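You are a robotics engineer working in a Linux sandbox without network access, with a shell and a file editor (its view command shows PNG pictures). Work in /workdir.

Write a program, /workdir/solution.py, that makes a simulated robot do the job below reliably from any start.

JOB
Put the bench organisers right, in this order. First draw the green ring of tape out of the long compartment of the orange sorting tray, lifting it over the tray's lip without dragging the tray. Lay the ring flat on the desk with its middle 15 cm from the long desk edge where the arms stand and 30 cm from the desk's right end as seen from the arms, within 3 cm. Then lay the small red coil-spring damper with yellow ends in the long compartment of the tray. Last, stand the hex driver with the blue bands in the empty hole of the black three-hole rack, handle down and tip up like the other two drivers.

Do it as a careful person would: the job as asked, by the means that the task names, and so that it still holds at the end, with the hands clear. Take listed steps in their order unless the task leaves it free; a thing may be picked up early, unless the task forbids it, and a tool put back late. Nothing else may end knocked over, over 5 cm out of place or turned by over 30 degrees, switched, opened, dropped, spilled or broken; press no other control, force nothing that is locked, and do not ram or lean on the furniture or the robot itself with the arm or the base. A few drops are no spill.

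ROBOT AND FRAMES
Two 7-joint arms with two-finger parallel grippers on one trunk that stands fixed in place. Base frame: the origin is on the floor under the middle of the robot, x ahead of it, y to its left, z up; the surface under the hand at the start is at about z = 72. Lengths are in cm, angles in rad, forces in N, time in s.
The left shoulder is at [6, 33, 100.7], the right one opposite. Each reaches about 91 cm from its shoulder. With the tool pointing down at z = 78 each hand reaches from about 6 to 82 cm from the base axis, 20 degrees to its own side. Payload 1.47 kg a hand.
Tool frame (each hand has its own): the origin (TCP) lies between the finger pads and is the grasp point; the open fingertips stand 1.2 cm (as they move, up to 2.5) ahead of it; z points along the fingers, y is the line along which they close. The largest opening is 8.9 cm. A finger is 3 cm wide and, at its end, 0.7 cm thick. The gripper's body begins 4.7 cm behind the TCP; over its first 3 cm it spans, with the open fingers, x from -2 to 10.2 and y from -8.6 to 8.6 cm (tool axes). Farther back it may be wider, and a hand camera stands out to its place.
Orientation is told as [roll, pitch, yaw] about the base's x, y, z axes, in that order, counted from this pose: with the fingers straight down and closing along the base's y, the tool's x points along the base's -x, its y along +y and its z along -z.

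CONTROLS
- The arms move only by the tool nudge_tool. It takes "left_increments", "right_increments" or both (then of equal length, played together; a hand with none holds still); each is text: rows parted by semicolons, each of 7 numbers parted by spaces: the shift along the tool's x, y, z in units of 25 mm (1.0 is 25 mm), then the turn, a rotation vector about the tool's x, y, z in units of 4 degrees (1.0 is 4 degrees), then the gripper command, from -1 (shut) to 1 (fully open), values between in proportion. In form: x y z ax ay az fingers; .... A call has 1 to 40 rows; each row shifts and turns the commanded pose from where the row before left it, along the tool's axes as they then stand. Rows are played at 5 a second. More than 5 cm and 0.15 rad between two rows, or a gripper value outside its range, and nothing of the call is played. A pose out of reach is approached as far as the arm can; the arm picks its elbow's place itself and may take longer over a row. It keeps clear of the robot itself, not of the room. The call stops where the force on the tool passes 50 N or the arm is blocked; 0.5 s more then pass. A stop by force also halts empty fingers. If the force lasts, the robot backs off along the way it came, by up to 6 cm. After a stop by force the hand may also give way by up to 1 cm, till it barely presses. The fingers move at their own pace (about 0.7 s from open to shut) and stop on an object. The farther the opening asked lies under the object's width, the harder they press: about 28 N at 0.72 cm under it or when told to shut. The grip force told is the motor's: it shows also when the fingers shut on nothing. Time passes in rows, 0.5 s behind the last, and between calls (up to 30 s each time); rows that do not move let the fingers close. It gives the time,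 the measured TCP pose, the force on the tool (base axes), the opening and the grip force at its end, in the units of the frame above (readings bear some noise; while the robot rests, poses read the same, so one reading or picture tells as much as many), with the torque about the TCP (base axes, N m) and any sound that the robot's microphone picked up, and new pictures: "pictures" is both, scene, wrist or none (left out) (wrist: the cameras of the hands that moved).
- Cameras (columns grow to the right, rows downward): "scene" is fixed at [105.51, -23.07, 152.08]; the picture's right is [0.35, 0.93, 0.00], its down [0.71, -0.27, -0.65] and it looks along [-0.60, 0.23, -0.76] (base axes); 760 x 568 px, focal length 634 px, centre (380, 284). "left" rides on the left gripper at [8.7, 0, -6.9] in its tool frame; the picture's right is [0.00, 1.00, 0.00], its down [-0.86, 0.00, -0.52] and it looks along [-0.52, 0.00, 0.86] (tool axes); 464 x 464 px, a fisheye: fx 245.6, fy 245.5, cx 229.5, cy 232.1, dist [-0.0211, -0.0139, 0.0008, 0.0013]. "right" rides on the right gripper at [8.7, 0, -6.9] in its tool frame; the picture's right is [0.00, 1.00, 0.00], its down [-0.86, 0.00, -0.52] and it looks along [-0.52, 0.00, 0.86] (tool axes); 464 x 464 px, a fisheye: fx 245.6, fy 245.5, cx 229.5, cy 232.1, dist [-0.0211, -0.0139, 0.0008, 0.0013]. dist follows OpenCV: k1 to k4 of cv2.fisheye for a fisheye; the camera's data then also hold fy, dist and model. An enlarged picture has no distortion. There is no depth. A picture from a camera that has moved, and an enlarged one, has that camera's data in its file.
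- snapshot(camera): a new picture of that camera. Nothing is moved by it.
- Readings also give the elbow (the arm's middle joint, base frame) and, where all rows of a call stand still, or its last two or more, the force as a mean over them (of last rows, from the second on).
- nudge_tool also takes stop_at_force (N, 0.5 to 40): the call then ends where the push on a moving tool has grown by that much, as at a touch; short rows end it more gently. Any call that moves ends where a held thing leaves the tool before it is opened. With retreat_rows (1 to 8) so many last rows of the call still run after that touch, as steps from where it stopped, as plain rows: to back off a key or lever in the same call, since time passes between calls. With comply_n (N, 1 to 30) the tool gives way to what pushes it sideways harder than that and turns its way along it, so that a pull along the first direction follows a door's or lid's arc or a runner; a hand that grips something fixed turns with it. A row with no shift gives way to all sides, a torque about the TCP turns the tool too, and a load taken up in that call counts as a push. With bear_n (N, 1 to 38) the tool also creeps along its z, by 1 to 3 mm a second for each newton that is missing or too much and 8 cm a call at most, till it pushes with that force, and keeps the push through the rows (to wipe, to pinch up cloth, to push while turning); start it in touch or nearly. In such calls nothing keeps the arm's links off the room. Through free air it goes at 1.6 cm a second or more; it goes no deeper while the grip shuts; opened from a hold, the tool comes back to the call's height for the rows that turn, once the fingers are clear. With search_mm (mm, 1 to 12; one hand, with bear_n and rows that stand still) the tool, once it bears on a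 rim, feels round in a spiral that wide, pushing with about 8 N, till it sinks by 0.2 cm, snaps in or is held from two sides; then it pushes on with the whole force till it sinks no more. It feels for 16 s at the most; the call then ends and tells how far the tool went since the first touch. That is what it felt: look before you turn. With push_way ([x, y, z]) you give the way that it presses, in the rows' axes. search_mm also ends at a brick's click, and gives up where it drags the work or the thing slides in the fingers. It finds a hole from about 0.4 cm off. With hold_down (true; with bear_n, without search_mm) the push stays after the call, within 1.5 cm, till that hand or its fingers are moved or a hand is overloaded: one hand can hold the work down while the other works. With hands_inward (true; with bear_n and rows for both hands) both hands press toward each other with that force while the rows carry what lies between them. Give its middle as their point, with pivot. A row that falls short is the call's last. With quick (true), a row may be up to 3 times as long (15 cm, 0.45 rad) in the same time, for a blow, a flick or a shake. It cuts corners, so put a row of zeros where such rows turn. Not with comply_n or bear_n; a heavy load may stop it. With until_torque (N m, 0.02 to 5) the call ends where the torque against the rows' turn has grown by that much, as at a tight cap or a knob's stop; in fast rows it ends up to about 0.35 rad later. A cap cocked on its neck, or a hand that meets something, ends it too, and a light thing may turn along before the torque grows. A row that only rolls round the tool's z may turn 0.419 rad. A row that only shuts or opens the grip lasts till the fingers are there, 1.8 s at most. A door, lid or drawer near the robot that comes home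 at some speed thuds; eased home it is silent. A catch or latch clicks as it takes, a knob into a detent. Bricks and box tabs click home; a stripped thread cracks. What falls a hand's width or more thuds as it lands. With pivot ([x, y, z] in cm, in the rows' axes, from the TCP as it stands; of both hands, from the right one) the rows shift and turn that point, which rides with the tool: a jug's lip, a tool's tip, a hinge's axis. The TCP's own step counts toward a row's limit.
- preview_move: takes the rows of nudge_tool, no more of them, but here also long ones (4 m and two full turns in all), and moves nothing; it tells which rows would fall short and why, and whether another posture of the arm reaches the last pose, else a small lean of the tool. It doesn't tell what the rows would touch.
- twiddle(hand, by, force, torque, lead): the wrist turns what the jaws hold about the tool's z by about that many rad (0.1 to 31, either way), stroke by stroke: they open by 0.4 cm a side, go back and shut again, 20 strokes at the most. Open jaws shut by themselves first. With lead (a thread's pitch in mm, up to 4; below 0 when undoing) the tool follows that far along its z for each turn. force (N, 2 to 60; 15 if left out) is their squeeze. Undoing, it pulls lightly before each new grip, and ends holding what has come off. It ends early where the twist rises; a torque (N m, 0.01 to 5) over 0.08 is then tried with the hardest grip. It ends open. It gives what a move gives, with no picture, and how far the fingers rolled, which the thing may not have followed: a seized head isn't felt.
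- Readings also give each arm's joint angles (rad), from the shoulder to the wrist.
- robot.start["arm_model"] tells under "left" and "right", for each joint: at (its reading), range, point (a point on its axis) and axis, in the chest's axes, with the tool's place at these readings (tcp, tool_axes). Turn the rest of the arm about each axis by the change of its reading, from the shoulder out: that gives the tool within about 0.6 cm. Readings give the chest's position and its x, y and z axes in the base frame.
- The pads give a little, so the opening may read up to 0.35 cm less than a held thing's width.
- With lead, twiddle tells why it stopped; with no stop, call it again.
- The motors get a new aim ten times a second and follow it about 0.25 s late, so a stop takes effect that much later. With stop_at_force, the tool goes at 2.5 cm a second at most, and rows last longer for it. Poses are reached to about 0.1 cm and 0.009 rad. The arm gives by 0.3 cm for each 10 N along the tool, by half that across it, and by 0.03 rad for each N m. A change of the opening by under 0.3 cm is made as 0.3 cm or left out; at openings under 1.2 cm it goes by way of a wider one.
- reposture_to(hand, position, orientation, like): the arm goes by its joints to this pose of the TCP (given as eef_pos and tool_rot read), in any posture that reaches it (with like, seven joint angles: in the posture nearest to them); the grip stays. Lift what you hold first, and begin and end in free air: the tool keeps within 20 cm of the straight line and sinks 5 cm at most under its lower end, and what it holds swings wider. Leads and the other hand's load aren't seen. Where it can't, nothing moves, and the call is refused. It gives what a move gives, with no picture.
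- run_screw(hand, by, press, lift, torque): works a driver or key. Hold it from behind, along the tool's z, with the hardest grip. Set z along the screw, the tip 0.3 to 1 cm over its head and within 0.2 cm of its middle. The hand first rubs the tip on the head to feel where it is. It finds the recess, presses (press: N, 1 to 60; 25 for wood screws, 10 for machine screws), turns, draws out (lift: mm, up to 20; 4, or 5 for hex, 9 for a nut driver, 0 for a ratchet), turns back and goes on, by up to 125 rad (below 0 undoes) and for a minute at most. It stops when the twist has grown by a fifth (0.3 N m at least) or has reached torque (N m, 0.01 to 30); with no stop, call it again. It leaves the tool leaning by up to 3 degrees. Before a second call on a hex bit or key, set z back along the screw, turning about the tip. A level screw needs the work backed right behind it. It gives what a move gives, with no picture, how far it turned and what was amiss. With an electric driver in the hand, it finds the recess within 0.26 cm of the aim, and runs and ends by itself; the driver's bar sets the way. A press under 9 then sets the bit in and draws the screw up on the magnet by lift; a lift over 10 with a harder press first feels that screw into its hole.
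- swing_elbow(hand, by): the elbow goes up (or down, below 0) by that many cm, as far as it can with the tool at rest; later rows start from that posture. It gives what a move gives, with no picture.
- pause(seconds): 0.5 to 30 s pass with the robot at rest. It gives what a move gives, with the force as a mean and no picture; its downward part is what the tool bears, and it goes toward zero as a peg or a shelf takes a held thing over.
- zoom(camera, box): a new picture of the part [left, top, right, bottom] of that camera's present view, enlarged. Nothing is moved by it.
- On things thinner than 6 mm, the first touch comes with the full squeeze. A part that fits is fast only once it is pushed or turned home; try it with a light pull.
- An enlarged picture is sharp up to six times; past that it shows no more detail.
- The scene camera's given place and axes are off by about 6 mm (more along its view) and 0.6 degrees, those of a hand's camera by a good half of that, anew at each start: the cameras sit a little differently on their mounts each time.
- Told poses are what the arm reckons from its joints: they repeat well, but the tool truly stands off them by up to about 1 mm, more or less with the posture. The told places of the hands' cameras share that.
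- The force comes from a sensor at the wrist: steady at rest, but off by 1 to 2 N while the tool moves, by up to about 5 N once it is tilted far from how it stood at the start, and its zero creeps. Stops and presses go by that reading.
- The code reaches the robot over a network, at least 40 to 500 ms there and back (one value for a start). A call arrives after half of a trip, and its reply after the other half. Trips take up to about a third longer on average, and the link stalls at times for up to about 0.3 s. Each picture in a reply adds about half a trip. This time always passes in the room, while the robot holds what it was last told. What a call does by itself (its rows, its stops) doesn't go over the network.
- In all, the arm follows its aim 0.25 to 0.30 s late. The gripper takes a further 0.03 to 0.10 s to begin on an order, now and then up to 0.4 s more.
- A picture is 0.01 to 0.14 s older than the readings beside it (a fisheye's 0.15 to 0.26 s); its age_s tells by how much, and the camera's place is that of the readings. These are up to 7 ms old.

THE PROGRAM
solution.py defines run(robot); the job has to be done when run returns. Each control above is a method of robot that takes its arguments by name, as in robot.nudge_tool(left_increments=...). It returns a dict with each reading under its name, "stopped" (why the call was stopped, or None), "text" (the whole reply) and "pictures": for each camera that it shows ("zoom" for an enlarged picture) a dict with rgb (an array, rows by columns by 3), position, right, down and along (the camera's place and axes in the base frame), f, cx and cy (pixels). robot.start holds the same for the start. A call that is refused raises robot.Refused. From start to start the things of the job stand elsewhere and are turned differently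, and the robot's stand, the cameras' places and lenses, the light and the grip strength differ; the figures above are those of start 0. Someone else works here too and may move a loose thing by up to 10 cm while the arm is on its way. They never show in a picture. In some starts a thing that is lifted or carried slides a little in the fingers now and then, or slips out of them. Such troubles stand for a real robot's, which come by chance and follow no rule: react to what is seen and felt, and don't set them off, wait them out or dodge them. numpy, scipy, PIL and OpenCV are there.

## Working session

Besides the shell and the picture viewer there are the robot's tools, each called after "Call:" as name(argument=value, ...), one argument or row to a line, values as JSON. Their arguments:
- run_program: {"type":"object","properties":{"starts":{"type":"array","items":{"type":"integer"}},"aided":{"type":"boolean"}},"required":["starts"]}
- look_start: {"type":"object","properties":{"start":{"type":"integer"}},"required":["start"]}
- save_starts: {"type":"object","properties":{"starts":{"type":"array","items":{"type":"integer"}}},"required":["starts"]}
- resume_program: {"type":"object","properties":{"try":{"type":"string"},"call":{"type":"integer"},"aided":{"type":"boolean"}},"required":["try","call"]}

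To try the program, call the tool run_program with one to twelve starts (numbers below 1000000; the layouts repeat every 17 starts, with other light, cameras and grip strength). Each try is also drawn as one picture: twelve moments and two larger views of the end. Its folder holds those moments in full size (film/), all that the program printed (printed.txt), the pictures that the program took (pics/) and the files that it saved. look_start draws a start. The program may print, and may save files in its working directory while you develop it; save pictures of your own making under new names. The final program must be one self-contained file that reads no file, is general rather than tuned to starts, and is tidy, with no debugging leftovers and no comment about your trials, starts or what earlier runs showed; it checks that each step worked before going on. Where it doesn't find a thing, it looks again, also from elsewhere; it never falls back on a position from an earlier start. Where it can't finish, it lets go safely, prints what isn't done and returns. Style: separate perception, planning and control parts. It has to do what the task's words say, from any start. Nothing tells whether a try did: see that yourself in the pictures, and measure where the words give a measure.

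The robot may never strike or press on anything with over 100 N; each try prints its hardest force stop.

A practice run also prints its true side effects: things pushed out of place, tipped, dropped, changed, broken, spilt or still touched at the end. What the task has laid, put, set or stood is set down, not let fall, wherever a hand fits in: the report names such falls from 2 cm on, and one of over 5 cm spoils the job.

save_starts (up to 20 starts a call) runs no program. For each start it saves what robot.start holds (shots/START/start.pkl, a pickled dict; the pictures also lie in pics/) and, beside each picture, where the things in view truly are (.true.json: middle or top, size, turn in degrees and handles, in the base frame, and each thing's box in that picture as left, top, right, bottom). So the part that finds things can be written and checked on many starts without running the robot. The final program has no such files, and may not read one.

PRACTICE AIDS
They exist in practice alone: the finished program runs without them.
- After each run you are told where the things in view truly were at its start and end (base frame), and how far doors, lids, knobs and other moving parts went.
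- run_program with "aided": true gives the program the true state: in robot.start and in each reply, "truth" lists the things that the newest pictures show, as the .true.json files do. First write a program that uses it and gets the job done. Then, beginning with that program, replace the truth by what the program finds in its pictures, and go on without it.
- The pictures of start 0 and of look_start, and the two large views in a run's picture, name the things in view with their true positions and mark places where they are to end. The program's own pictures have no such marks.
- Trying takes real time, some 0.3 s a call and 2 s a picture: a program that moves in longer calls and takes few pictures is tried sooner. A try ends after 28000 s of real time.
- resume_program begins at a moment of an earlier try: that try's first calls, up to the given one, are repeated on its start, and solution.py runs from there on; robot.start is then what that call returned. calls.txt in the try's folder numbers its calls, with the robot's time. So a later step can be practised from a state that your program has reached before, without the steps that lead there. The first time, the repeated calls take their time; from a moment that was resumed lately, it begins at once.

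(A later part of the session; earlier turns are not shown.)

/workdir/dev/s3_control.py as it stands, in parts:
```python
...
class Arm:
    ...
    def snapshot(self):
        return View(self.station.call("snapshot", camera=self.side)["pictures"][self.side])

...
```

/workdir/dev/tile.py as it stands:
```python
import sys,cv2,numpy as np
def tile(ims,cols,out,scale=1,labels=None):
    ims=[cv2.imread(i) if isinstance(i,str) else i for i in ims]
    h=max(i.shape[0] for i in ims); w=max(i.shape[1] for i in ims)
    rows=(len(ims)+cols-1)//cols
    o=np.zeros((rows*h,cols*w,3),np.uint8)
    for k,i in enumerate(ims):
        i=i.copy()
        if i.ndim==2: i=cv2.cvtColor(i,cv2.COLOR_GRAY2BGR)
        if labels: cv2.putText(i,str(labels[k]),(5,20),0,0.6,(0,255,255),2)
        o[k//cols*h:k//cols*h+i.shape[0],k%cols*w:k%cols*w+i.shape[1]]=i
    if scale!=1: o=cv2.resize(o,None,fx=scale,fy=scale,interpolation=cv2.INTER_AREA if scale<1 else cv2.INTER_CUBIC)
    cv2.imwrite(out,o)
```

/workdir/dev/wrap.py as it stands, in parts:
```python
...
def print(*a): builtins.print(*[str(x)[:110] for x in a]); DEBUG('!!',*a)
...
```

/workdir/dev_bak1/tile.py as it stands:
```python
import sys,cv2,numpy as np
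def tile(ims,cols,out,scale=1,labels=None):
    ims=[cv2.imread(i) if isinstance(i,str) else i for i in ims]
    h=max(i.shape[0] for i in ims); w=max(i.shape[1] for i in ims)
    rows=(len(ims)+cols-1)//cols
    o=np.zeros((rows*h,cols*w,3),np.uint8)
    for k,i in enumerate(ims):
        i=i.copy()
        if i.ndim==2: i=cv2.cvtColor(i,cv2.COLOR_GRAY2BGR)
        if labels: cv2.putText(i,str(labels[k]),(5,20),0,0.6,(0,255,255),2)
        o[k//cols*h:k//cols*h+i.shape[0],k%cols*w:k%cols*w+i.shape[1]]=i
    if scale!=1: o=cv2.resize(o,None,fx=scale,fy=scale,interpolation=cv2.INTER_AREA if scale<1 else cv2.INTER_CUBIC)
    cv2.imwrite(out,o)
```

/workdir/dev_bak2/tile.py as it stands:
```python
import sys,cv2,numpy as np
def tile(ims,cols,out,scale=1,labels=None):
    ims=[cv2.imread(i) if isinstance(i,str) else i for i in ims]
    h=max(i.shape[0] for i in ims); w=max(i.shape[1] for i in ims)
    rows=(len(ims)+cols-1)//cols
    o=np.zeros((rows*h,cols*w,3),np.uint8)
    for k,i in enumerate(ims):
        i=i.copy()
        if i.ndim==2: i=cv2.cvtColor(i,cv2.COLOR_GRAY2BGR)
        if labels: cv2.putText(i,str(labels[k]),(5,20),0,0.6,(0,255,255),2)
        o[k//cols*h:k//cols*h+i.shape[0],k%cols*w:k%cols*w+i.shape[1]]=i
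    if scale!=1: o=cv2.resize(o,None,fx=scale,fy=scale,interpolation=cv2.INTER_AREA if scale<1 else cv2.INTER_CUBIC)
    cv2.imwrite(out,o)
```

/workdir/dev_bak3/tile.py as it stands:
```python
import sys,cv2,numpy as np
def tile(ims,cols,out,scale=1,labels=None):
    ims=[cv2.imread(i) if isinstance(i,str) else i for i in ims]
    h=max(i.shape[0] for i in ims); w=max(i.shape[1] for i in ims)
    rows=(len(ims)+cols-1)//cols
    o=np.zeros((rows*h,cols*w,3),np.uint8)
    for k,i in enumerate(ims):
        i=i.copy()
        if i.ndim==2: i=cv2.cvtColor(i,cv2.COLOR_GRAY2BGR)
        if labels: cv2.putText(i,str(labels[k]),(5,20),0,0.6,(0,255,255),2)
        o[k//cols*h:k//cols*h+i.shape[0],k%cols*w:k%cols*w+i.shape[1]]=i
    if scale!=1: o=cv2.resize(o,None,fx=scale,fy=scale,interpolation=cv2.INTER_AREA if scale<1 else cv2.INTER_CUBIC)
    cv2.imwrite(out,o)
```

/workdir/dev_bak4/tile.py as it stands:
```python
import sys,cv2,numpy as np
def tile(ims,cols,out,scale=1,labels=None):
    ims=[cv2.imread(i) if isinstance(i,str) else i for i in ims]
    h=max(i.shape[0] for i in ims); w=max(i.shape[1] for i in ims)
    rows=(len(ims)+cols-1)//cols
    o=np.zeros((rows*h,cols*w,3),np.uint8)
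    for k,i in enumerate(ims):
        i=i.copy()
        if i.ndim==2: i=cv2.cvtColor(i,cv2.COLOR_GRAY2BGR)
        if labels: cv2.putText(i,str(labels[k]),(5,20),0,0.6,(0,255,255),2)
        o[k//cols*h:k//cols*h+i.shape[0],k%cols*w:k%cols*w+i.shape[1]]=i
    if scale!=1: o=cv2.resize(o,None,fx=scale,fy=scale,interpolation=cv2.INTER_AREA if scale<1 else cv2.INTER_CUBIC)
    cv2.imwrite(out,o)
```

Call:
run_program(
  starts=[78,79,80,81,82,83,84,20417,314159,650002,909091,123456],
)

```text
start 78: the program ran to its end; ended at 329 s after 171 calls; force stops 0; side effects: none; picture: runs/030_start78/film.png
truly, at the start (base frame, cm): insulating tape middle [38.7, 0.0, 73.3], turned -90.0 degrees; desk front top [32.0, 28.0, 72.0], turned -90.0 degrees; spare damper middle [23.6, 32.3, 72.7], turned -74.0 degrees; sorting tray top [38.7, 0.0, 72.4], turned -90.0 degrees; blue banded hex driver middle [30.4, -32.0, 72.8], turned -90.0 degrees; left rack hole top [63.0, -38.8, 72.4], turned -90.0 degrees; bottle cap middle [62.5, -29.0, 82.7], turned -90.0 degrees; silver banded hex driver middle [63.0, -45.2, 80.8], turned -90.0 degrees; red banded hex driver middle [63.0, -42.0, 80.8], turned -90.0 degrees; driver rack middle [63.0, -42.0, 74.5], turned -90.0 degrees; cell checker middle [53.0, 1.0, 73.2], turned -98.0 degrees; charger mode dial middle [64.2, 11.4, 77.0], turned to 35.0 degrees (shut -35.0, open 35.0); charger start button middle [64.2, 8.1, 76.2], slid to -0.0 (shut 0.0, open 0.2); rod end middle [33.1, 3.5, 72.6], turned -100.0 degrees; sorting tray middle [35.0, 0.0, 73.1], turned -90.0 degrees; dusting brush middle [53.0, -30.0, 72.8], turned -82.0 degrees
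truly, at the end (base frame, cm): insulating tape middle [32.8, -20.0, 72.9], turned -90.0 degrees; desk front top [32.0, 28.0, 72.0], turned -90.0 degrees; spare damper middle [38.6, -0.2, 73.1], turned -92.0 degrees; sorting tray top [38.7, 0.0, 72.4], turned -90.0 degrees; blue banded hex driver middle [63.0, -38.8, 80.8], turned 87.0 degrees; left rack hole top [63.0, -38.8, 72.4], turned -90.0 degrees; large sealing ring middle [53.6, 56.3, 72.9], turned -90.0 degrees; motor mount middle [55.0, 63.1, 73.2], turned -110.0 degrees; socket spanner middle [57.1, 59.7, 73.2], turned -125.0 degrees; foam tape pad middle [55.5, 67.9, 73.2], turned -118.0 degrees; silver banded hex driver middle [63.0, -45.2, 80.8], turned -90.0 degrees; red banded hex driver middle [63.0, -42.0, 80.8], turned -90.0 degrees; spares bag film middle [61.0, 66.2, 73.8], its own corners [[50.2, 83.5, 73.0], [50.2, 48.9, 72.5], [71.9, 48.9, 72.5], [71.9, 83.5, 73.0]], 93% lying open; bag zip strip middle [61.1, 48.5, 72.5], turned -90.0 degrees; gear cover middle [55.8, 74.5, 73.3], turned -110.0 degrees; foam strip middle [59.1, 71.0, 73.3], turned -82.0 degrees
truly, parts that move: charger mode dial turns from -35 (shut) to 35 (open) degrees: 35 at the start, 35 to 35 on the way, 35 at the end; charger start button slides from 0 (shut) to 2 (open) mm: -0 at the start, -0 to -0 on the way, -0 at the end; kitchen scale tare button slides from 0 (shut) to 2 (open) mm: -0 at the start, -0 to -0 on the way, -0 at the end
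Setback: the blue-banded driver is not where it was seen
All three steps are done.

start 79: the program ran to its end; ended at 178 s after 109 calls; force stops 0; side effects: none; picture: runs/030_start79/film.png
truly, at the start (base frame, cm): insulating tape middle [43.7, 15.0, 73.3], turned -90.0 degrees; desk front top [37.0, 43.0, 72.0], turned -90.0 degrees; spare damper middle [32.9, 43.8, 72.7], turned -44.0 degrees; sorting tray top [43.7, 15.0, 72.4], turned -90.0 degrees; blue banded hex driver middle [35.4, -17.0, 72.8], turned -90.0 degrees; left rack hole top [68.0, -23.8, 72.4], turned -90.0 degrees; cleaning toothbrush middle [53.5, -15.0, 72.8], turned -87.0 degrees; bottle cap middle [67.5, -14.0, 82.7], turned -90.0 degrees; rod end middle [38.1, 18.5, 72.6], turned -100.0 degrees; dusting brush middle [58.0, -15.0, 72.8], turned -82.0 degrees; sorting tray middle [40.0, 15.0, 73.1], turned -90.0 degrees; rod end middle [37.5, 17.1, 72.6], turned -15.0 degrees; cell checker middle [58.0, 16.0, 73.2], turned -98.0 degrees; wheel nut middle [56.6, 37.6, 72.7], turned -70.0 degrees; rod end middle [35.2, 19.0, 72.6], turned -70.0 degrees; charger mode dial middle [69.2, 26.4, 77.0], turned to 35.0 degrees (shut -35.0, open 35.0)
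truly, at the end (base frame, cm): insulating tape middle [38.1, -4.8, 72.9], turned -90.0 degrees; desk front top [37.0, 43.0, 72.0], turned -90.0 degrees; spare damper middle [43.7, 14.9, 73.1], turned -90.0 degrees; sorting tray top [43.7, 15.0, 72.4], turned -90.0 degrees; blue banded hex driver middle [68.0, -23.7, 80.8], turned 76.0 degrees; left rack hole top [68.0, -23.8, 72.4], turned -90.0 degrees; wheel nut middle [56.6, 39.3, 72.7], turned -90.0 degrees; wheel nut middle [56.6, 37.6, 72.7], turned -70.0 degrees; parts dish middle [57.5, 38.4, 72.8], turned -90.0 degrees; wheel nut middle [58.4, 39.3, 72.7], turned -50.0 degrees; large sealing ring middle [58.6, 71.3, 72.9], turned -90.0 degrees; wheel nut middle [58.4, 37.6, 72.7], turned -30.0 degrees
truly, parts that move: charger mode dial turns from -35 (shut) to 35 (open) degrees: 35 at the start, 35 to 35 on the way, 35 at the end; kitchen scale tare button slides from 0 (shut) to 2 (open) mm: -0 at the start, -0 to -0 on the way, -0 at the end; charger start button slides from 0 (shut) to 2 (open) mm: -0 at the start, -0 to -0 on the way, -0 at the end
All three steps are done.

start 80: the program ran to its end; ended at 180 s after 116 calls; force stops 0; side effects: none; picture: runs/030_start80/film.png
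truly, at the start (base frame, cm): insulating tape middle [38.7, 15.0, 73.3], turned -90.0 degrees; desk front top [32.0, 43.0, 72.0], turned -90.0 degrees; spare damper middle [23.7, 41.2, 72.7], turned -141.0 degrees; sorting tray top [38.7, 15.0, 72.4], turned -90.0 degrees; blue banded hex driver middle [30.4, -17.0, 72.8], turned -90.0 degrees; left rack hole top [63.0, -23.8, 72.4], turned -90.0 degrees; bottle cap middle [62.5, -14.0, 82.7], turned -90.0 degrees; cleaning toothbrush middle [48.5, -15.0, 72.8], turned -87.0 degrees; dusting brush middle [53.0, -15.0, 72.8], turned -82.0 degrees; shock oil bottle middle [62.5, -14.0, 77.6], turned -90.0 degrees; red banded hex driver middle [63.0, -27.0, 80.8], turned -90.0 degrees; silver banded hex driver middle [63.0, -30.2, 80.8], turned -90.0 degrees; driver rack middle [63.0, -27.0, 74.5], turned -90.0 degrees; sponge middle [53.0, 4.0, 73.6]; kitchen scale tare button middle [68.4, -10.5, 73.9], slid to -0.0 (shut 0.0, open 0.2); wheel nut middle [51.6, 37.6, 72.7], turned -70.0 degrees
truly, at the end (base frame, cm): insulating tape middle [33.0, -4.4, 72.9], turned -90.0 degrees; desk front top [32.0, 43.0, 72.0], turned -90.0 degrees; spare damper middle [38.8, 14.9, 73.1], turned -90.0 degrees; sorting tray top [38.7, 15.0, 72.4], turned -90.0 degrees; blue banded hex driver middle [62.9, -23.7, 80.8], turned 76.0 degrees; left rack hole top [63.0, -23.8, 72.4], turned -90.0 degrees; wheel nut middle [51.6, 39.3, 72.7], turned -90.0 degrees; wheel nut middle [51.6, 37.6, 72.7], turned -70.0 degrees; wheel nut middle [53.4, 39.3, 72.7], turned -50.0 degrees; parts dish middle [52.5, 38.4, 72.8], turned -90.0 degrees; large sealing ring middle [53.6, 71.3, 72.9], turned -90.0 degrees; wheel nut middle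 [53.4, 37.6, 72.7], turned -30.0 degrees; bag zip strip middle [61.1, 63.5, 72.5], turned -90.0 degrees; socket spanner middle [57.1, 74.7, 73.2], turned -125.0 degrees; motor mount middle [55.0, 78.1, 73.2], turned -110.0 degrees
truly, parts that move: kitchen scale tare button slides from 0 (shut) to 2 (open) mm: -0 at the start, -0 to -0 on the way, -0 at the end; charger start button slides from 0 (shut) to 2 (open) mm: -0 at the start, -0 to -0 on the way, -0 at the end; charger mode dial turns from -35 (shut) to 35 (open) degrees: 35 at the start, 35 to 35 on the way, 35 at the end
Passing over a vantage: the right arm has no free way
All three steps are done.

start 81: the program ran to its end; ended at 356 s after 199 calls; force stops 0; side effects: none; picture: runs/030_start81/film.png
truly, at the start (base frame, cm): insulating tape middle [38.7, 5.0, 73.3], turned -90.0 degrees; desk front top [32.0, 33.0, 72.0], turned -90.0 degrees; spare damper middle [23.5, 21.6, 72.7], turned 67.0 degrees; sorting tray top [38.7, 5.0, 72.4], turned -90.0 degrees; blue banded hex driver middle [30.4, -27.0, 72.8], turned -90.0 degrees; left rack hole top [63.0, -33.8, 72.4], turned -90.0 degrees; red banded hex driver middle [63.0, -37.0, 80.8], turned -90.0 degrees; bottle cap middle [62.5, -24.0, 82.7], turned -90.0 degrees; silver banded hex driver middle [63.0, -40.2, 80.8], turned -90.0 degrees; driver rack middle [63.0, -37.0, 74.5], turned -90.0 degrees; shock oil bottle middle [62.5, -24.0, 77.6], turned -90.0 degrees; dusting brush middle [53.0, -25.0, 72.8], turned -82.0 degrees; cell checker middle [53.0, 6.0, 73.2], turned -98.0 degrees; cleaning toothbrush middle [48.5, -25.0, 72.8], turned -87.0 degrees; sorting tray middle [35.0, 5.0, 73.1],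 turned -90.0 degrees; rod end middle [33.1, 8.5, 72.6], turned -100.0 degrees
truly, at the end (base frame, cm): insulating tape middle [33.2, -14.6, 72.9], turned -90.0 degrees; desk front top [32.0, 33.0, 72.0], turned -90.0 degrees; spare damper middle [38.8, 4.8, 73.1], turned 89.0 degrees; sorting tray top [38.7, 5.0, 72.4], turned -90.0 degrees; blue banded hex driver middle [62.8, -33.7, 80.8], turned 163.0 degrees; left rack hole top [63.0, -33.8, 72.4], turned -90.0 degrees; large sealing ring middle [53.6, 61.3, 72.9], turned -90.0 degrees; motor mount middle [55.0, 68.1, 73.2], turned -110.0 degrees; socket spanner middle [57.1, 64.7, 73.2], turned -125.0 degrees; foam tape pad middle [55.5, 72.9, 73.2], turned -118.0 degrees; bag zip strip middle [61.1, 53.5, 72.5], turned -90.0 degrees; silver banded hex driver middle [63.0, -40.2, 80.8], turned -90.0 degrees; red banded hex driver middle [63.0, -37.0, 80.8], turned -90.0 degrees; spares bag film middle [61.0, 71.2, 73.8], its own corners [[50.2, 88.5, 73.0], [50.2, 53.9, 72.5], [71.9, 53.9, 72.5], [71.9, 88.5, 73.0]], 93% lying open; wheel nut middle [51.6, 29.3, 72.7], turned -90.0 degrees
truly, parts that move: kitchen scale tare button slides from 0 (shut) to 2 (open) mm: -0 at the start, -0 to -0 on the way, -0 at the end; charger start button slides from 0 (shut) to 2 (open) mm: -0 at the start, -0 to -0 on the way, -0 at the end; charger mode dial turns from -35 (shut) to 35 (open) degrees: 35 at the start, 35 to 35 on the way, 35 at the end
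Setback: stopped in row 4 (left hand): the held thing left the tool
Setback: the blue-banded driver is not where it was seen
Setback: stopped in row 4 (right hand): the held thing left the tool
All three steps are done.

start 82: the program ran to its end; ended at 239 s after 149 calls; force stops 0; side effects: none; picture: runs/030_start82/film.png
truly, at the start (base frame, cm): insulating tape middle [69.8, 15.1, 73.3], turned -135.0 degrees; desk front top [84.8, 39.6, 72.0], turned -135.0 degrees; spare damper middle [74.4, 43.2, 72.7], turned -59.0 degrees; sorting tray top [69.8, 15.1, 72.4], turned -135.0 degrees; blue banded hex driver middle [41.3, -1.7, 72.8], turned -135.0 degrees; left rack hole top [59.5, -29.5, 72.4], turned -135.0 degrees; bottle cap middle [66.1, -22.3, 82.7], turned -135.0 degrees; shock oil bottle middle [66.1, -22.3, 77.6], turned -135.0 degrees; red banded hex driver middle [57.3, -31.8, 80.8], turned -135.0 degrees; silver banded hex driver middle [55.0, -34.1, 80.8], turned -135.0 degrees; dusting brush middle [58.7, -16.3, 72.8], turned -127.0 degrees; driver rack middle [57.3, -31.8, 74.5], turned -135.0 degrees; cleaning toothbrush middle [55.5, -13.1, 72.8], turned -132.0 degrees; kitchen scale tare button middle [72.8, -24.0, 73.9], slid to -0.0 (shut 0.0, open 0.2); rod end middle [66.6, 24.0, 72.6], turned -115.0 degrees; ball bearing middle [62.2, 19.8, 72.6], turned -135.0 degrees
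truly, at the end (base frame, cm): insulating tape middle [51.4, 4.6, 72.9], turned -141.0 degrees; desk front top [84.8, 39.6, 72.0], turned -135.0 degrees; spare damper middle [70.3, 14.8, 73.1], turned -136.0 degrees; sorting tray top [69.8, 15.1, 72.4], turned -135.0 degrees; blue banded hex driver middle [59.4, -29.4, 80.8], turned 88.0 degrees; left rack hole top [59.5, -29.5, 72.4], turned -135.0 degrees; silver banded hex driver middle [55.0, -34.1, 80.8], turned -135.0 degrees; red banded hex driver middle [57.3, -31.8, 80.8], turned -135.0 degrees
truly, parts that move: kitchen scale tare button slides from 0 (shut) to 2 (open) mm: -0 at the start, -0 to -0 on the way, -0 at the end
Setback: stopped in row 18 (right hand): the held thing left the tool
Setback: stopped in row 4 (right hand): the held thing left the tool
All three steps are done.

start 83: the program ran to its end; ended at 204 s after 126 calls; force stops 0; side effects: none; picture: runs/030_start83/film.png
truly, at the start (base frame, cm): insulating tape middle [38.7, 15.0, 73.3], turned -90.0 degrees; desk front top [32.0, 43.0, 72.0], turned -90.0 degrees; spare damper middle [38.7, 29.7, 72.7], turned 169.0 degrees; sorting tray top [38.7, 15.0, 72.4], turned -90.0 degrees; blue banded hex driver middle [30.4, -17.0, 72.8], turned -90.0 degrees; left rack hole top [63.0, -23.8, 72.4], turned -90.0 degrees; charger mode dial middle [64.2, 26.4, 77.0], turned to 35.0 degrees (shut -35.0, open 35.0); charger start button middle [64.2, 23.1, 76.2], slid to -0.0 (shut 0.0, open 0.2); cell checker middle [53.0, 16.0, 73.2], turned -98.0 degrees; battery charger middle [67.0, 28.0, 74.6], turned -90.0 degrees; balance board middle [58.5, 32.5, 72.8], turned -90.0 degrees; measuring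 cup middle [62.5, 7.5, 75.0], turned -90.0 degrees; wheel nut middle [53.4, 37.6, 72.7], turned -30.0 degrees; wheel nut middle [51.6, 37.6, 72.7], turned -70.0 degrees; balance board lead middle [61.4, 36.3, 72.4]; parts dish middle [52.5, 38.4, 72.8], turned -90.0 degrees
truly, at the end (base frame, cm): insulating tape middle [32.7, -5.0, 72.9], turned -90.0 degrees; desk front top [32.0, 43.0, 72.0], turned -90.0 degrees; spare damper middle [38.8, 15.0, 73.1], turned 90.0 degrees; sorting tray top [38.7, 15.0, 72.4], turned -90.0 degrees; blue banded hex driver middle [63.1, -23.7, 80.8], turned 73.0 degrees; left rack hole top [63.0, -23.8, 72.4], turned -90.0 degrees; parts dish middle [52.5, 38.4, 72.8], turned -90.0 degrees; large sealing ring middle [53.6, 71.3, 72.9], turned -90.0 degrees; bag zip strip middle [61.1, 63.5, 72.5], turned -90.0 degrees; socket spanner middle [57.1, 74.7, 73.2], turned -125.0 degrees; motor mount middle [55.0, 78.1, 73.2], turned -110.0 degrees
truly, parts that move: charger mode dial turns from -35 (shut) to 35 (open) degrees: 35 at the start, 35 to 35 on the way, 35 at the end; charger start button slides from 0 (shut) to 2 (open) mm: -0 at the start, -0 to -0 on the way, -0 at the end; kitchen scale tare button slides from 0 (shut) to 2 (open) mm: -0 at the start, -0 to -0 on the way, -0 at the end
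All three steps are done.

start 84: the program ran to its end; ended at 220 s after 142 calls; force stops 0; side effects: none; picture: runs/030_start84/film.png
truly, at the start (base frame, cm): insulating tape middle [38.7, 10.0, 73.3], turned -90.0 degrees; desk front top [32.0, 38.0, 72.0], turned -90.0 degrees; spare damper middle [37.6, 52.3, 72.7], turned -162.0 degrees; sorting tray top [38.7, 10.0, 72.4], turned -90.0 degrees; blue banded hex driver middle [30.4, -22.0, 72.8], turned -90.0 degrees; left rack hole top [63.0, -28.8, 72.4], turned -90.0 degrees; bottle cap middle [62.5, -19.0, 82.7], turned -90.0 degrees; cleaning toothbrush middle [48.5, -20.0, 72.8], turned -87.0 degrees; dusting brush middle [53.0, -20.0, 72.8], turned -82.0 degrees; rod end middle [33.1, 13.5, 72.6], turned -100.0 degrees; shock oil bottle middle [62.5, -19.0, 77.6], turned -90.0 degrees; rod end middle [32.5, 12.1, 72.6], turned -15.0 degrees; rod end middle [30.2, 14.0, 72.6], turned -70.0 degrees; sorting tray middle [35.0, 10.0, 73.1], turned -90.0 degrees; sponge middle [53.0, -1.0, 73.6]; wheel nut middle [51.6, 32.6, 72.7], turned -70.0 degrees
truly, at the end (base frame, cm): insulating tape middle [32.9, -9.4, 72.9], turned -94.0 degrees; desk front top [32.0, 38.0, 72.0], turned -90.0 degrees; spare damper middle [38.2, 9.9, 73.1], turned -91.0 degrees; sorting tray top [38.7, 10.0, 72.4], turned -90.0 degrees; blue banded hex driver middle [62.9, -28.8, 80.8], turned 73.0 degrees; left rack hole top [63.0, -28.8, 72.4], turned -90.0 degrees; large sealing ring middle [53.6, 66.3, 72.9], turned -90.0 degrees; socket spanner middle [57.1, 69.7, 73.2], turned -125.0 degrees; motor mount middle [55.0, 73.1, 73.2], turned -110.0 degrees; bag zip strip middle [61.1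, 58.5, 72.5], turned -90.0 degrees; wheel nut middle [51.6, 32.6, 72.7], turned -70.0 degrees; wheel nut middle [53.4, 34.3, 72.7], turned -50.0 degrees; parts dish middle [52.5, 33.4, 72.8], turned -90.0 degrees; wheel nut middle [53.4, 32.6, 72.7], turned -30.0 degrees; foam tape pad middle [55.5, 77.9, 73.2], turned -118.0 degrees
truly, parts that move: charger start button slides from 0 (shut) to 2 (open) mm: -0 at the start, -0 to -0 on the way, -0 at the end; charger mode dial turns from -35 (shut) to 35 (open) degrees: 35 at the start, 35 to 35 on the way, 35 at the end; kitchen scale tare button slides from 0 (shut) to 2 (open) mm: -0 at the start, -0 to -0 on the way, -0 at the end
Setback: stopped in row 1 (right hand): the held thing left the tool
Setback: stopped in row 6 (right hand): the held thing left the tool
All three steps are done.

start 20417: the program ran to its end; ended at 179 s after 119 calls; force stops 0; side effects: none; picture: runs/030_start20417/film.png
truly, at the start (base frame, cm): insulating tape middle [43.7, 5.0, 73.3], turned -90.0 degrees; desk front top [37.0, 33.0, 72.0], turned -90.0 degrees; spare damper middle [49.5, 36.5, 72.7], turned -115.0 degrees; sorting tray top [43.7, 5.0, 72.4], turned -90.0 degrees; blue banded hex driver middle [35.4, -27.0, 72.8], turned -90.0 degrees; left rack hole top [68.0, -33.8, 72.4], turned -90.0 degrees; charger mode dial middle [69.2, 16.4, 77.0], turned to 35.0 degrees (shut -35.0, open 35.0); charger start button middle [69.2, 13.1, 76.2], slid to -0.0 (shut 0.0, open 0.2); balance board middle [63.5, 22.5, 72.8], turned -90.0 degrees; wheel nut middle [56.6, 27.6, 72.7], turned -70.0 degrees; wheel nut middle [58.4, 27.6, 72.7], turned -30.0 degrees; parts dish middle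 [57.5, 28.4, 72.8], turned -90.0 degrees; bottle cap middle [67.5, -24.0, 82.7], turned -90.0 degrees; wheel nut middle [56.6, 29.3, 72.7], turned -90.0 degrees; wheel nut middle [58.4, 29.3, 72.7], turned -50.0 degrees; balance board lead middle [66.4, 26.3, 72.4]
truly, at the end (base frame, cm): insulating tape middle [38.3, -14.1, 72.9], turned -90.0 degrees; desk front top [37.0, 33.0, 72.0], turned -90.0 degrees; spare damper middle [44.2, 5.4, 73.1], turned -89.0 degrees; sorting tray top [43.7, 5.0, 72.4], turned -90.0 degrees; blue banded hex driver middle [68.1, -33.9, 80.8], turned 88.0 degrees; left rack hole top [68.0, -33.8, 72.4], turned -90.0 degrees; large sealing ring middle [58.6, 61.3, 72.9], turned -90.0 degrees; motor mount middle [60.0, 68.1, 73.2], turned -110.0 degrees; socket spanner middle [62.1, 64.7, 73.2], turned -125.0 degrees
truly, parts that move: charger mode dial turns from -35 (shut) to 35 (open) degrees: 35 at the start, 35 to 35 on the way, 35 at the end; charger start button slides from 0 (shut) to 2 (open) mm: -0 at the start, -0 to -0 on the way, -0 at the end; kitchen scale tare button slides from 0 (shut) to 2 (open) mm: -0 at the start, -0 to -0 on the way, -0 at the end
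All three steps are done.

start 314159: the program ran to its end; ended at 429 s after 240 calls; force stops 0; side effects: none; picture: runs/030_start314159/film.png
truly, at the start (base frame, cm): insulating tape middle [38.7, 10.0, 73.3], turned -90.0 degrees; desk front top [32.0, 38.0, 72.0], turned -90.0 degrees; spare damper middle [37.6, 52.3, 72.7], turned -162.0 degrees; sorting tray top [38.7, 10.0, 72.4], turned -90.0 degrees; blue banded hex driver middle [30.4, -22.0, 72.8], turned -90.0 degrees; left rack hole top [63.0, -28.8, 72.4], turned -90.0 degrees; bottle cap middle [62.5, -19.0, 82.7], turned -90.0 degrees; cleaning toothbrush middle [48.5, -20.0, 72.8], turned -87.0 degrees; dusting brush middle [53.0, -20.0, 72.8], turned -82.0 degrees; shock oil bottle middle [62.5, -19.0, 77.6], turned -90.0 degrees; red banded hex driver middle [63.0, -32.0, 80.8], turned -90.0 degrees; silver banded hex driver middle [63.0, -35.2, 80.8], turned -90.0 degrees; driver rack middle [63.0, -32.0, 74.5], turned -90.0 degrees; sponge middle [53.0, -1.0, 73.6]; kitchen scale tare button middle [68.4, -15.5, 73.9], slid to -0.0 (shut 0.0, open 0.2); rod end middle [33.1, 13.5, 72.6], turned -100.0 degrees
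truly, at the end (base frame, cm): insulating tape middle [33.1, -9.8, 72.9], turned -90.0 degrees; desk front top [32.0, 38.0, 72.0], turned -90.0 degrees; spare damper middle [38.7, 9.6, 73.1], turned -91.0 degrees; sorting tray top [38.7, 10.0, 72.4], turned -90.0 degrees; blue banded hex driver middle [62.9, -28.9, 80.8], turned 84.0 degrees; left rack hole top [63.0, -28.8, 72.4], turned -90.0 degrees; large sealing ring middle [53.6, 66.3, 72.9], turned -90.0 degrees; socket spanner middle [57.1, 69.7, 73.2], turned -125.0 degrees; wheel nut middle [51.6, 34.3, 72.7], turned -90.0 degrees; motor mount middle [55.0, 73.1, 73.2], turned -110.0 degrees; bag zip strip middle [61.1, 58.5, 72.5], turned -90.0 degrees; wheel nut middle [51.6, 32.6, 72.7], turned -70.0 degrees; wheel nut middle [53.4, 34.3, 72.7], turned -50.0 degrees; parts dish middle [52.5, 33.4, 72.8], turned -90.0 degrees; wheel nut middle [53.4, 32.6, 72.7], turned -30.0 degrees; foam tape pad middle [55.5, 77.9, 73.2], turned -118.0 degrees
truly, parts that move: kitchen scale tare button slides from 0 (shut) to 2 (open) mm: -0 at the start, -0 to -0 on the way, -0 at the end; charger start button slides from 0 (shut) to 2 (open) mm: -0 at the start, -0 to -0 on the way, -0 at the end; charger mode dial turns from -35 (shut) to 35 (open) degrees: 35 at the start, 35 to 35 on the way, 35 at the end
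Setback: the driver does not go into the hole
All three steps are done.

start 650002: the program ran to its end; ended at 174 s after 107 calls; force stops 0; side effects: none; picture: runs/030_start650002/film.png
truly, at the start (base frame, cm): insulating tape middle [38.7, 15.0, 73.3], turned -90.0 degrees; desk front top [32.0, 43.0, 72.0], turned -90.0 degrees; spare damper middle [35.3, 28.8, 72.7], turned 136.0 degrees; sorting tray top [38.7, 15.0, 72.4], turned -90.0 degrees; blue banded hex driver middle [30.4, -17.0, 72.8], turned -90.0 degrees; left rack hole top [63.0, -23.8, 72.4], turned -90.0 degrees; bottle cap middle [62.5, -14.0, 82.7], turned -90.0 degrees; shock oil bottle middle [62.5, -14.0, 77.6], turned -90.0 degrees; red banded hex driver middle [63.0, -27.0, 80.8], turned -90.0 degrees; dusting brush middle [53.0, -15.0, 72.8], turned -82.0 degrees; silver banded hex driver middle [63.0, -30.2, 80.8], turned -90.0 degrees; driver rack middle [63.0, -27.0, 74.5], turned -90.0 degrees; cleaning toothbrush middle [48.5, -15.0, 72.8], turned -87.0 degrees; kitchen scale tare button middle [68.4, -10.5, 73.9], slid to -0.0 (shut 0.0, open 0.2); sponge middle [53.0, 4.0, 73.6]; kitchen scale middle [77.0, -5.0, 72.9], turned -90.0 degrees
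truly, at the end (base frame, cm): insulating tape middle [33.1, -4.8, 72.9], turned -90.0 degrees; desk front top [32.0, 43.0, 72.0], turned -90.0 degrees; spare damper middle [39.4, 14.9, 73.1], turned 89.0 degrees; sorting tray top [38.7, 15.0, 72.4], turned -90.0 degrees; blue banded hex driver middle [62.7, -23.8, 80.8], turned 74.0 degrees; left rack hole top [62.9, -23.8, 72.4], turned -89.0 degrees; large sealing ring middle [53.6, 71.3, 72.9], turned -90.0 degrees; parts dish middle [52.5, 38.4, 72.8], turned -90.0 degrees; bag zip strip middle [61.1, 63.5, 72.5], turned -90.0 degrees; socket spanner middle [57.1, 74.7, 73.2], turned -125.0 degrees; motor mount middle [55.0, 78.1, 73.2], turned -110.0 degrees
truly, parts that move: kitchen scale tare button slides from 0 (shut) to 2 (open) mm: -0 at the start, -0 to -0 on the way, -0 at the end; charger mode dial turns from -35 (shut) to 35 (open) degrees: 35 at the start, 35 to 35 on the way, 35 at the end; charger start button slides from 0 (shut) to 2 (open) mm: -0 at the start, -0 to -0 on the way, -0 at the end
All three steps are done.

start 909091: the program ran to its end; ended at 210 s after 118 calls; force stops 0; side effects: none; picture: runs/030_start909091/film.png
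truly, at the start (base frame, cm): insulating tape middle [38.7, 10.0, 73.3], turned -90.0 degrees; desk front top [32.0, 38.0, 72.0], turned -90.0 degrees; spare damper middle [37.6, 52.3, 72.7], turned -162.0 degrees; sorting tray top [38.7, 10.0, 72.4], turned -90.0 degrees; blue banded hex driver middle [30.4, -22.0, 72.8], turned -90.0 degrees; left rack hole top [63.0, -28.8, 72.4], turned -90.0 degrees; bottle cap middle [62.5, -19.0, 82.7], turned -90.0 degrees; shock oil bottle middle [62.5, -19.0, 77.6], turned -90.0 degrees; dusting brush middle [53.0, -20.0, 72.8], turned -82.0 degrees; cleaning toothbrush middle [48.5, -20.0, 72.8], turned -87.0 degrees; red banded hex driver middle [63.0, -32.0, 80.8], turned -90.0 degrees; kitchen scale tare button middle [68.4, -15.5, 73.9], slid to -0.0 (shut 0.0, open 0.2); silver banded hex driver middle [63.0, -35.2, 80.8], turned -90.0 degrees; driver rack middle [63.0, -32.0, 74.5], turned -90.0 degrees; sponge middle [53.0, -1.0, 73.6]; measuring cup middle [62.5, 2.5, 75.0], turned -90.0 degrees
truly, at the end (base frame, cm): insulating tape middle [32.7, -9.5, 72.9], turned -90.0 degrees; desk front top [32.0, 38.0, 72.0], turned -90.0 degrees; spare damper middle [38.7, 9.8, 73.1], turned -90.0 degrees; sorting tray top [38.7, 10.0, 72.4], turned -90.0 degrees; blue banded hex driver middle [62.9, -28.8, 80.8], turned 78.0 degrees; left rack hole top [63.0, -28.8, 72.4], turned -90.0 degrees; large sealing ring middle [53.6, 66.3, 72.9], turned -90.0 degrees; socket spanner middle [57.1, 69.7, 73.2], turned -125.0 degrees; wheel nut middle [51.6, 34.3, 72.7], turned -90.0 degrees; motor mount middle [55.0, 73.1, 73.2], turned -110.0 degrees; bag zip strip middle [61.1, 58.5, 72.5], turned -90.0 degrees;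 wheel nut middle [51.6, 32.6, 72.7], turned -70.0 degrees; wheel nut middle [53.4, 34.3, 72.7], turned -50.0 degrees; parts dish middle [52.5, 33.4, 72.8], turned -90.0 degrees; wheel nut middle [53.4, 32.6, 72.7], turned -30.0 degrees; foam tape pad middle [55.5, 77.9, 73.2], turned -118.0 degrees
truly, parts that move: kitchen scale tare button slides from 0 (shut) to 2 (open) mm: -0 at the start, -0 to -0 on the way, -0 at the end; charger start button slides from 0 (shut) to 2 (open) mm: -0 at the start, -0 to -0 on the way, -0 at the end; charger mode dial turns from -35 (shut) to 35 (open) degrees: 35 at the start, 35 to 35 on the way, 35 at the end
All three steps are done.

start 123456: the program ran to its end; ended at 210 s after 118 calls; force stops 0; side effects: none; picture: runs/030_start123456/film.png
truly, at the start (base frame, cm): insulating tape middle [43.7, 10.0, 73.3], turned -90.0 degrees; desk front top [37.0, 38.0, 72.0], turned -90.0 degrees; spare damper middle [37.1, 52.1, 72.7], turned -93.0 degrees; sorting tray top [43.7, 10.0, 72.4], turned -90.0 degrees; blue banded hex driver middle [35.4, -22.0, 72.8], turned -90.0 degrees; left rack hole top [68.0, -28.8, 72.4], turned -90.0 degrees; bottle cap middle [67.5, -19.0, 82.7], turned -90.0 degrees; shock oil bottle middle [67.5, -19.0, 77.6], turned -90.0 degrees; dusting brush middle [58.0, -20.0, 72.8], turned -82.0 degrees; cleaning toothbrush middle [53.5, -20.0, 72.8], turned -87.0 degrees; red banded hex driver middle [68.0, -32.0, 80.8], turned -90.0 degrees; sponge middle [58.0, -1.0, 73.6]; kitchen scale tare button middle [73.4, -15.5, 73.9], slid to -0.0 (shut 0.0, open 0.2); silver banded hex driver middle [68.0, -35.2, 80.8], turned -90.0 degrees; driver rack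 middle [68.0, -32.0, 74.5], turned -90.0 degrees; measuring cup middle [67.5, 2.5, 75.0], turned -90.0 degrees
truly, at the end (base frame, cm): insulating tape middle [38.2, -10.2, 72.9], turned -84.0 degrees; desk front top [37.0, 38.0, 72.0], turned -90.0 degrees; spare damper middle [43.9, 9.7, 73.1], turned -90.0 degrees; sorting tray top [43.9, 10.0, 72.4], turned -90.0 degrees; blue banded hex driver middle [67.8, -28.8, 80.8], turned 71.0 degrees; left rack hole top [68.0, -28.8, 72.4], turned -90.0 degrees; large sealing ring middle [58.6, 66.3, 72.9], turned -90.0 degrees; small sealing ring middle [60.9, 66.5, 73.0], turned -89.0 degrees
truly, parts that move: kitchen scale tare button slides from 0 (shut) to 2 (open) mm: -0 at the start, -0 to -0 on the way, -0 at the end; charger start button slides from 0 (shut) to 2 (open) mm: -0 at the start, -0 to -0 on the way, -0 at the end; charger mode dial turns from -35 (shut) to 35 (open) degrees: 35 at the start, 35 to 35 on the way, 35 at the end
All three steps are done.
```

```bash
cd /workdir/runs; ls 030_start314159 030_start314159/film; cat 030_start314159/calls.txt | awk '{printf "%s:%s:%s ", $1,$2,substr($4,1,4)}'; echo; ls 030_start314159/pics | grep png | tr '\n' ' '
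```

```text
030_start314159:
calls.txt
film
film.png
pics
printed.txt
solution.py

030_start314159/film:
00_0s.png
01_22s.png
02_49s.png
03_67s.png
04_95s.png
05_122s.png
06_153s.png
07_190s.png
08_235s.png
09_279s.png
10_347s.png
11_429s.png
1:1.4:repo 2:1.8:snap 3:3.4:zoom 4:5.2:zoom 5:5.8:zoom 6:6.5:zoom 7:7.9:nudg 8:9.8:repo 9:10.2:snap 10:11.8:zoom 11:17.1:repo 12:19.8:repo 13:21.9:nudg 14:22.2:snap 15:24.2:nudg 16:24.6:snap 17:26.0:nudg 18:29.5:nudg 19:31.0:nudg 20:32.7:nudg 21:36.1:nudg 22:37.2:nudg 23:42.2:nudg 24:43.6:nudg 25:45.9:nudg 26:46.2:snap 27:49.0:nudg 28:51.8:repo 29:53.8:repo 30:54.2:snap 31:58.4:repo 32:60.3:repo 33:62.4:repo 34:64.4:nudg 35:64.8:snap 36:66.8:nudg 37:67.2:snap 38:68.7:nudg 39:72.2:nudg 40:73.5:nudg 41:75.2:nudg 42:81.8:nudg 43:82.1:snap 44:83.8:nudg 45:88.6:nudg 46:89.9:nudg 47:92.2:nudg 48:92.5:snap 49:94.9:repo 50:97.5:repo 51:97.8:snap 52:99.0:zoom 53:101.3:repo 54:103.3:repo 55:105.3:repo 56:108.0:repo 57:108.3:snap 58:109.7:zoom 59:112.2:nudg 60:115.9:repo 61:117.8:repo 62:120.1:repo 63:122.1:repo 64:124.2:repo 65:126.5:repo 66:128.5:repo 67:130.5:repo 68:132.5:repo 69:135.3:nudg 70:135.7:snap 71:137.8:nudg 72:138.1:snap 73:139.6:nudg 74:143.1:nudg 75:145.3:nudg 76:145.7:snap 77:146.3:zoom 78:148.2:nudg 79:150.5:nudg 80:151.9:repo 81:153.3:repo 82:158.0:nudg 83:159.5:repo 84:161.0:nudg 85:161.4:snap 86:162.0:snap 87:162.6:zoom 88:165.3:repo 89:166.6:repo 90:167.0:snap 91:167.6:zoom 92:170.1:nudg 93:172.1:nudg 94:173.2:nudg 95:173.6:snap 96:174.2:zoom 97:176.7:nudg 98:178.6:nudg 99:179.7:nudg 100:180.0:snap 101:180.6:zoom 102:183.2:nudg 103:185.2:nudg 104:186.3:nudg 105:186.7:snap 106:187.3:zoom 107:189.7:nudg 108:191.7:nudg 109:192.8:nudg 110:193.1:snap 111:193.7:zoom 112:196.2:nudg 113:198.1:nudg 114:199.2:nudg 115:199.5:snap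 116:200.1:zoom 117:202.5:nudg 118:204.4:nudg 119:205.4:nudg 120:205.8:snap 121:206.4:zoom 122:209.1:nudg 123:211.0:nudg 124:212.1:nudg 125:213.2:nudg 126:214.7:nudg 127:216.2:nudg 128:217.7:repo 129:219.3:repo 130:222.9:nudg 131:224.2:repo 132:225.6:repo 133:226.9:repo 134:229.0:nudg 135:233.7:nudg 136:235.0:nudg 137:236.7:nudg 138:238.5:nudg 139:241.0:nudg 140:242.7:nudg 141:243.1:zoom 142:245.4:repo 143:247.5:repo 144:249.4:repo 145:251.4:repo 146:251.7:snap 147:252.3:zoom 148:254.2:repo 149:254.6:snap 150:255.2:zoom 151:257.5:repo 152:260.1:repo 153:262.7:repo 154:263.1:snap 155:263.7:zoom 156:265.7:repo 157:268.2:repo 158:268.6:snap 159:272.6:repo 160:274.5:repo 161:274.9:snap 162:276.1:zoom 163:278.6:repo 164:280.6:repo 165:282.6:repo 166:284.7:repo 167:285.1:snap 168:286.4:zoom 169:288.8:repo 170:290.9:repo 171:292.8:repo 172:294.8:repo 173:296.8:repo 174:297.2:snap 175:302.2:repo 176:304.3:nudg 177:304.7:snap 178:306.7:nudg 179:307.1:snap 180:308.5:nudg 181:312.0:nudg 182:313.5:nudg 183:315.2:nudg 184:316.9:nudg 185:318.0:nudg 186:323.1:nudg 187:324.3:nudg 188:326.7:nudg 189:327.0:snap 190:329.7:nudg 191:334.7:repo 192:337.1:repo 193:339.1:repo 194:341.2:repo 195:343.2:repo 196:345.3:repo 197:347.4:nudg 198:347.8:snap 199:349.8:nudg 200:350.2:snap 201:351.6:nudg 202:355.1:nudg 203:356.6:nudg 204:356.9:snap 205:357.5:zoom 206:359.6:nudg 207:365.6:nudg 208:367.4:repo 209:371.3:nudg 210:371.6:snap 211:372.3:snap 212:372.8:zoom 213:376.0:nudg 214:376.3:snap 215:376.9:zoom 216:379.5:nudg 217:384.9:nudg 218:386.1:nudg 219:388.2:nudg 220:388.6:zoom 221:390.3:nudg 222:393.5:nudg 223:396.6:repo 224:398.7:repo 225:400.7:repo 226:403.6:repo 227:403.9:snap 228:406.5:repo 229:408.7:repo 230:411.5:repo 231:413.5:repo 232:415.5:repo 233:417.6:repo 234:417.9:snap 235:419.7:repo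 236:420.1:snap 237:422.2:nudg 238:424.7:nudg 239:426.7:repo 240:429.3:repo 
000_left.png 000_right.png 000_scene.png 002_left.png 003_zoom.png 004_zoom.png 006_zoom.png 007_zoom.png 010_right.png 012_zoom.png 017_right.png 020_right.png 033_right.png 038_left.png 045_left.png 048_left.png 056_left.png 062_left.png 066_right.png 067_zoom.png 074_right.png 075_zoom.png 090_right.png 093_right.png 098_right.png 099_zoom.png 108_right.png 110_right.png 111_zoom.png 114_right.png 115_zoom.png 120_right.png 121_zoom.png 126_right.png 127_zoom.png 131_right.png 132_zoom.png 137_right.png 138_zoom.png 142_right.png 143_zoom.png 148_right.png 149_zoom.png 172_zoom.png 178_right.png 179_zoom.png 181_right.png 182_zoom.png 187_right.png 188_zoom.png 191_right.png 194_right.png 195_zoom.png 201_right.png 202_zoom.png 209_right.png 212_right.png 214_right.png 225_right.png 236_left.png 238_left.png 242_left.png 243_zoom.png 249_left.png 250_left.png 251_zoom.png 253_left.png 254_zoom.png 260_zoom.png 267_right.png 275_left.png 277_left.png 
```

View /workdir/runs/030_start314159/film.png

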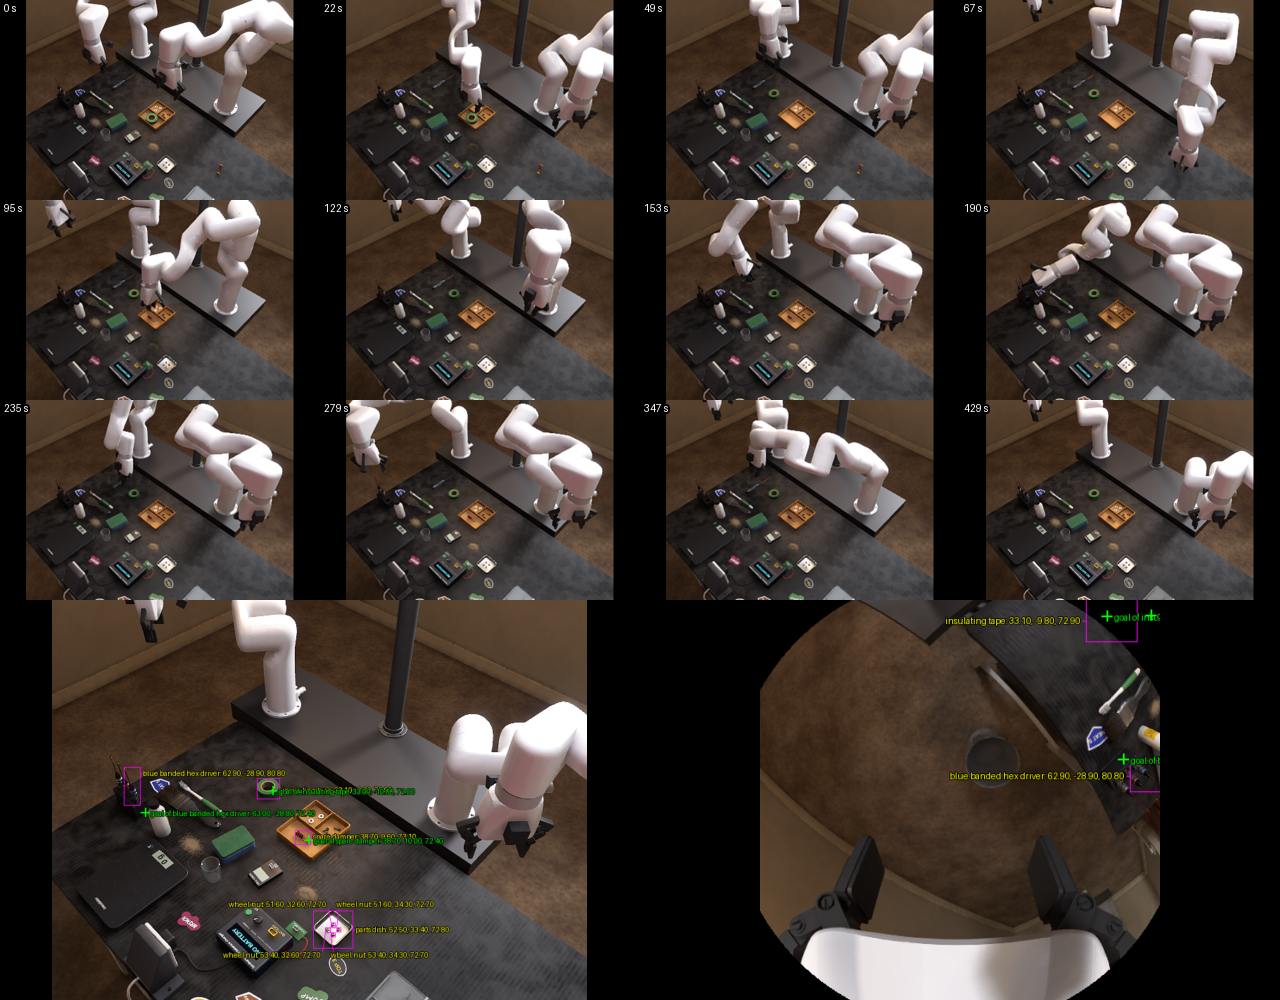

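```bash
cd /workdir; cat > solution.py <<'E'
import numpy as np
from scipy.spatial.transform import Rotation
def run(robot):
    r=robot.snapshot(camera='right')
    print(r['right_eef_pos'],r['right_tool_rot'],r['right_width'],r['right_ft_force'])
    A=Rotation.from_euler('xyz',r['right_tool_rot']).as_matrix()@np.diag([-1,1,-1.])
    for t in r['truth']:
        if any(k in t['name'] for k in ('blue','hole','rack')):
            print({k:v for k,v in t.items() if k!='box'}, np.round(A.T@(np.array(t.get('centre',t.get('top')))-r['right_eef_pos']),2))
E
python3 - <<'E'
import sys; sys.path.insert(0,'/workdir/dev')
from tile import tile
p='/workdir/runs/030_start314159/pics/'
n=['067_zoom','075_zoom','093_right','098_right','099_zoom','110_right','111_zoom','114_right','115_zoom','120_right','148_right','149_zoom']
tile([p+k+'.png' for k in n],4,'/workdir/view/a.jpg',0.75,n)
E
```

```text
(no output)
```

Call:
resume_program(
  try="030_start314159",
  call=93,
  aided=true,
)

```text
start 314159: the program crashed; ended at 173 s after 1 calls; force stops 0; side effects: driver blue is still touched; picture: runs/031_start314159/film.png
truly, at the start (base frame, cm): insulating tape middle [38.7, 10.0, 73.3], turned -90.0 degrees; desk front top [32.0, 38.0, 72.0], turned -90.0 degrees; spare damper middle [37.6, 52.3, 72.7], turned -162.0 degrees; sorting tray top [38.7, 10.0, 72.4], turned -90.0 degrees; blue banded hex driver middle [30.4, -22.0, 72.8], turned -90.0 degrees; left rack hole top [63.0, -28.8, 72.4], turned -90.0 degrees; bottle cap middle [62.5, -19.0, 82.7], turned -90.0 degrees; cleaning toothbrush middle [48.5, -20.0, 72.8], turned -87.0 degrees; dusting brush middle [53.0, -20.0, 72.8], turned -82.0 degrees; shock oil bottle middle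 [62.5, -19.0, 77.6], turned -90.0 degrees; red banded hex driver middle [63.0, -32.0, 80.8], turned -90.0 degrees; silver banded hex driver middle [63.0, -35.2, 80.8], turned -90.0 degrees; driver rack middle [63.0, -32.0, 74.5], turned -90.0 degrees; sponge middle [53.0, -1.0, 73.6]; kitchen scale tare button middle [68.4, -15.5, 73.9], slid to -0.0 (shut 0.0, open 0.2); rod end middle [33.1, 13.5, 72.6], turned -100.0 degrees
truly, at the end (base frame, cm): insulating tape middle [33.1, -9.8, 72.9], turned -90.0 degrees; desk front top [32.0, 38.0, 72.0], turned -90.0 degrees; spare damper middle [38.7, 9.6, 73.1], turned -91.0 degrees; sorting tray top [38.7, 10.0, 72.4], turned -90.0 degrees; blue banded hex driver middle [62.8, -29.0, 85.4], turned 71.0 degrees; left rack hole top [63.0, -28.8, 72.4], turned -90.0 degrees; red banded hex driver middle [63.0, -32.0, 80.8], turned -90.0 degrees; bottle cap middle [62.5, -19.0, 82.7], turned -90.0 degrees; silver banded hex driver middle [63.0, -35.2, 80.8], turned -90.0 degrees; driver rack middle [63.0, -32.0, 74.5], turned -90.0 degrees; shock oil bottle middle [62.5, -19.0, 77.6], turned -90.0 degrees; dusting brush middle [53.0, -20.0, 72.8], turned -82.0 degrees; kitchen scale tare button middle [68.4, -15.5, 73.9], slid to -0.0 (shut 0.0, open 0.2); cleaning toothbrush middle [48.5, -20.0, 72.8], turned -87.0 degrees; kitchen scale middle [77.0, -10.0, 72.9], turned -90.0 degrees; sponge middle [53.0, -1.0, 73.6]
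truly, parts that move: kitchen scale tare button slides from 0 (shut) to 2 (open) mm: -0 at the start, -0 to -0 on the way, -0 at the end; charger mode dial turns from -35 (shut) to 35 (open) degrees: 35 at the start, 35 to 35 on the way, 35 at the end; charger start button slides from 0 (shut) to 2 (open) mm: -0 at the start, -0 to -0 on the way, -0 at the end
Traceback (most recent call last):
  File "solution.py", line 5, in run
    print(r['right_eef_pos'],r['right_tool_rot'],r['right_width'],r['right_ft_force'])
          ~^^^^^^^^^^^^^^^^^
KeyError: 'right_eef_pos'
```

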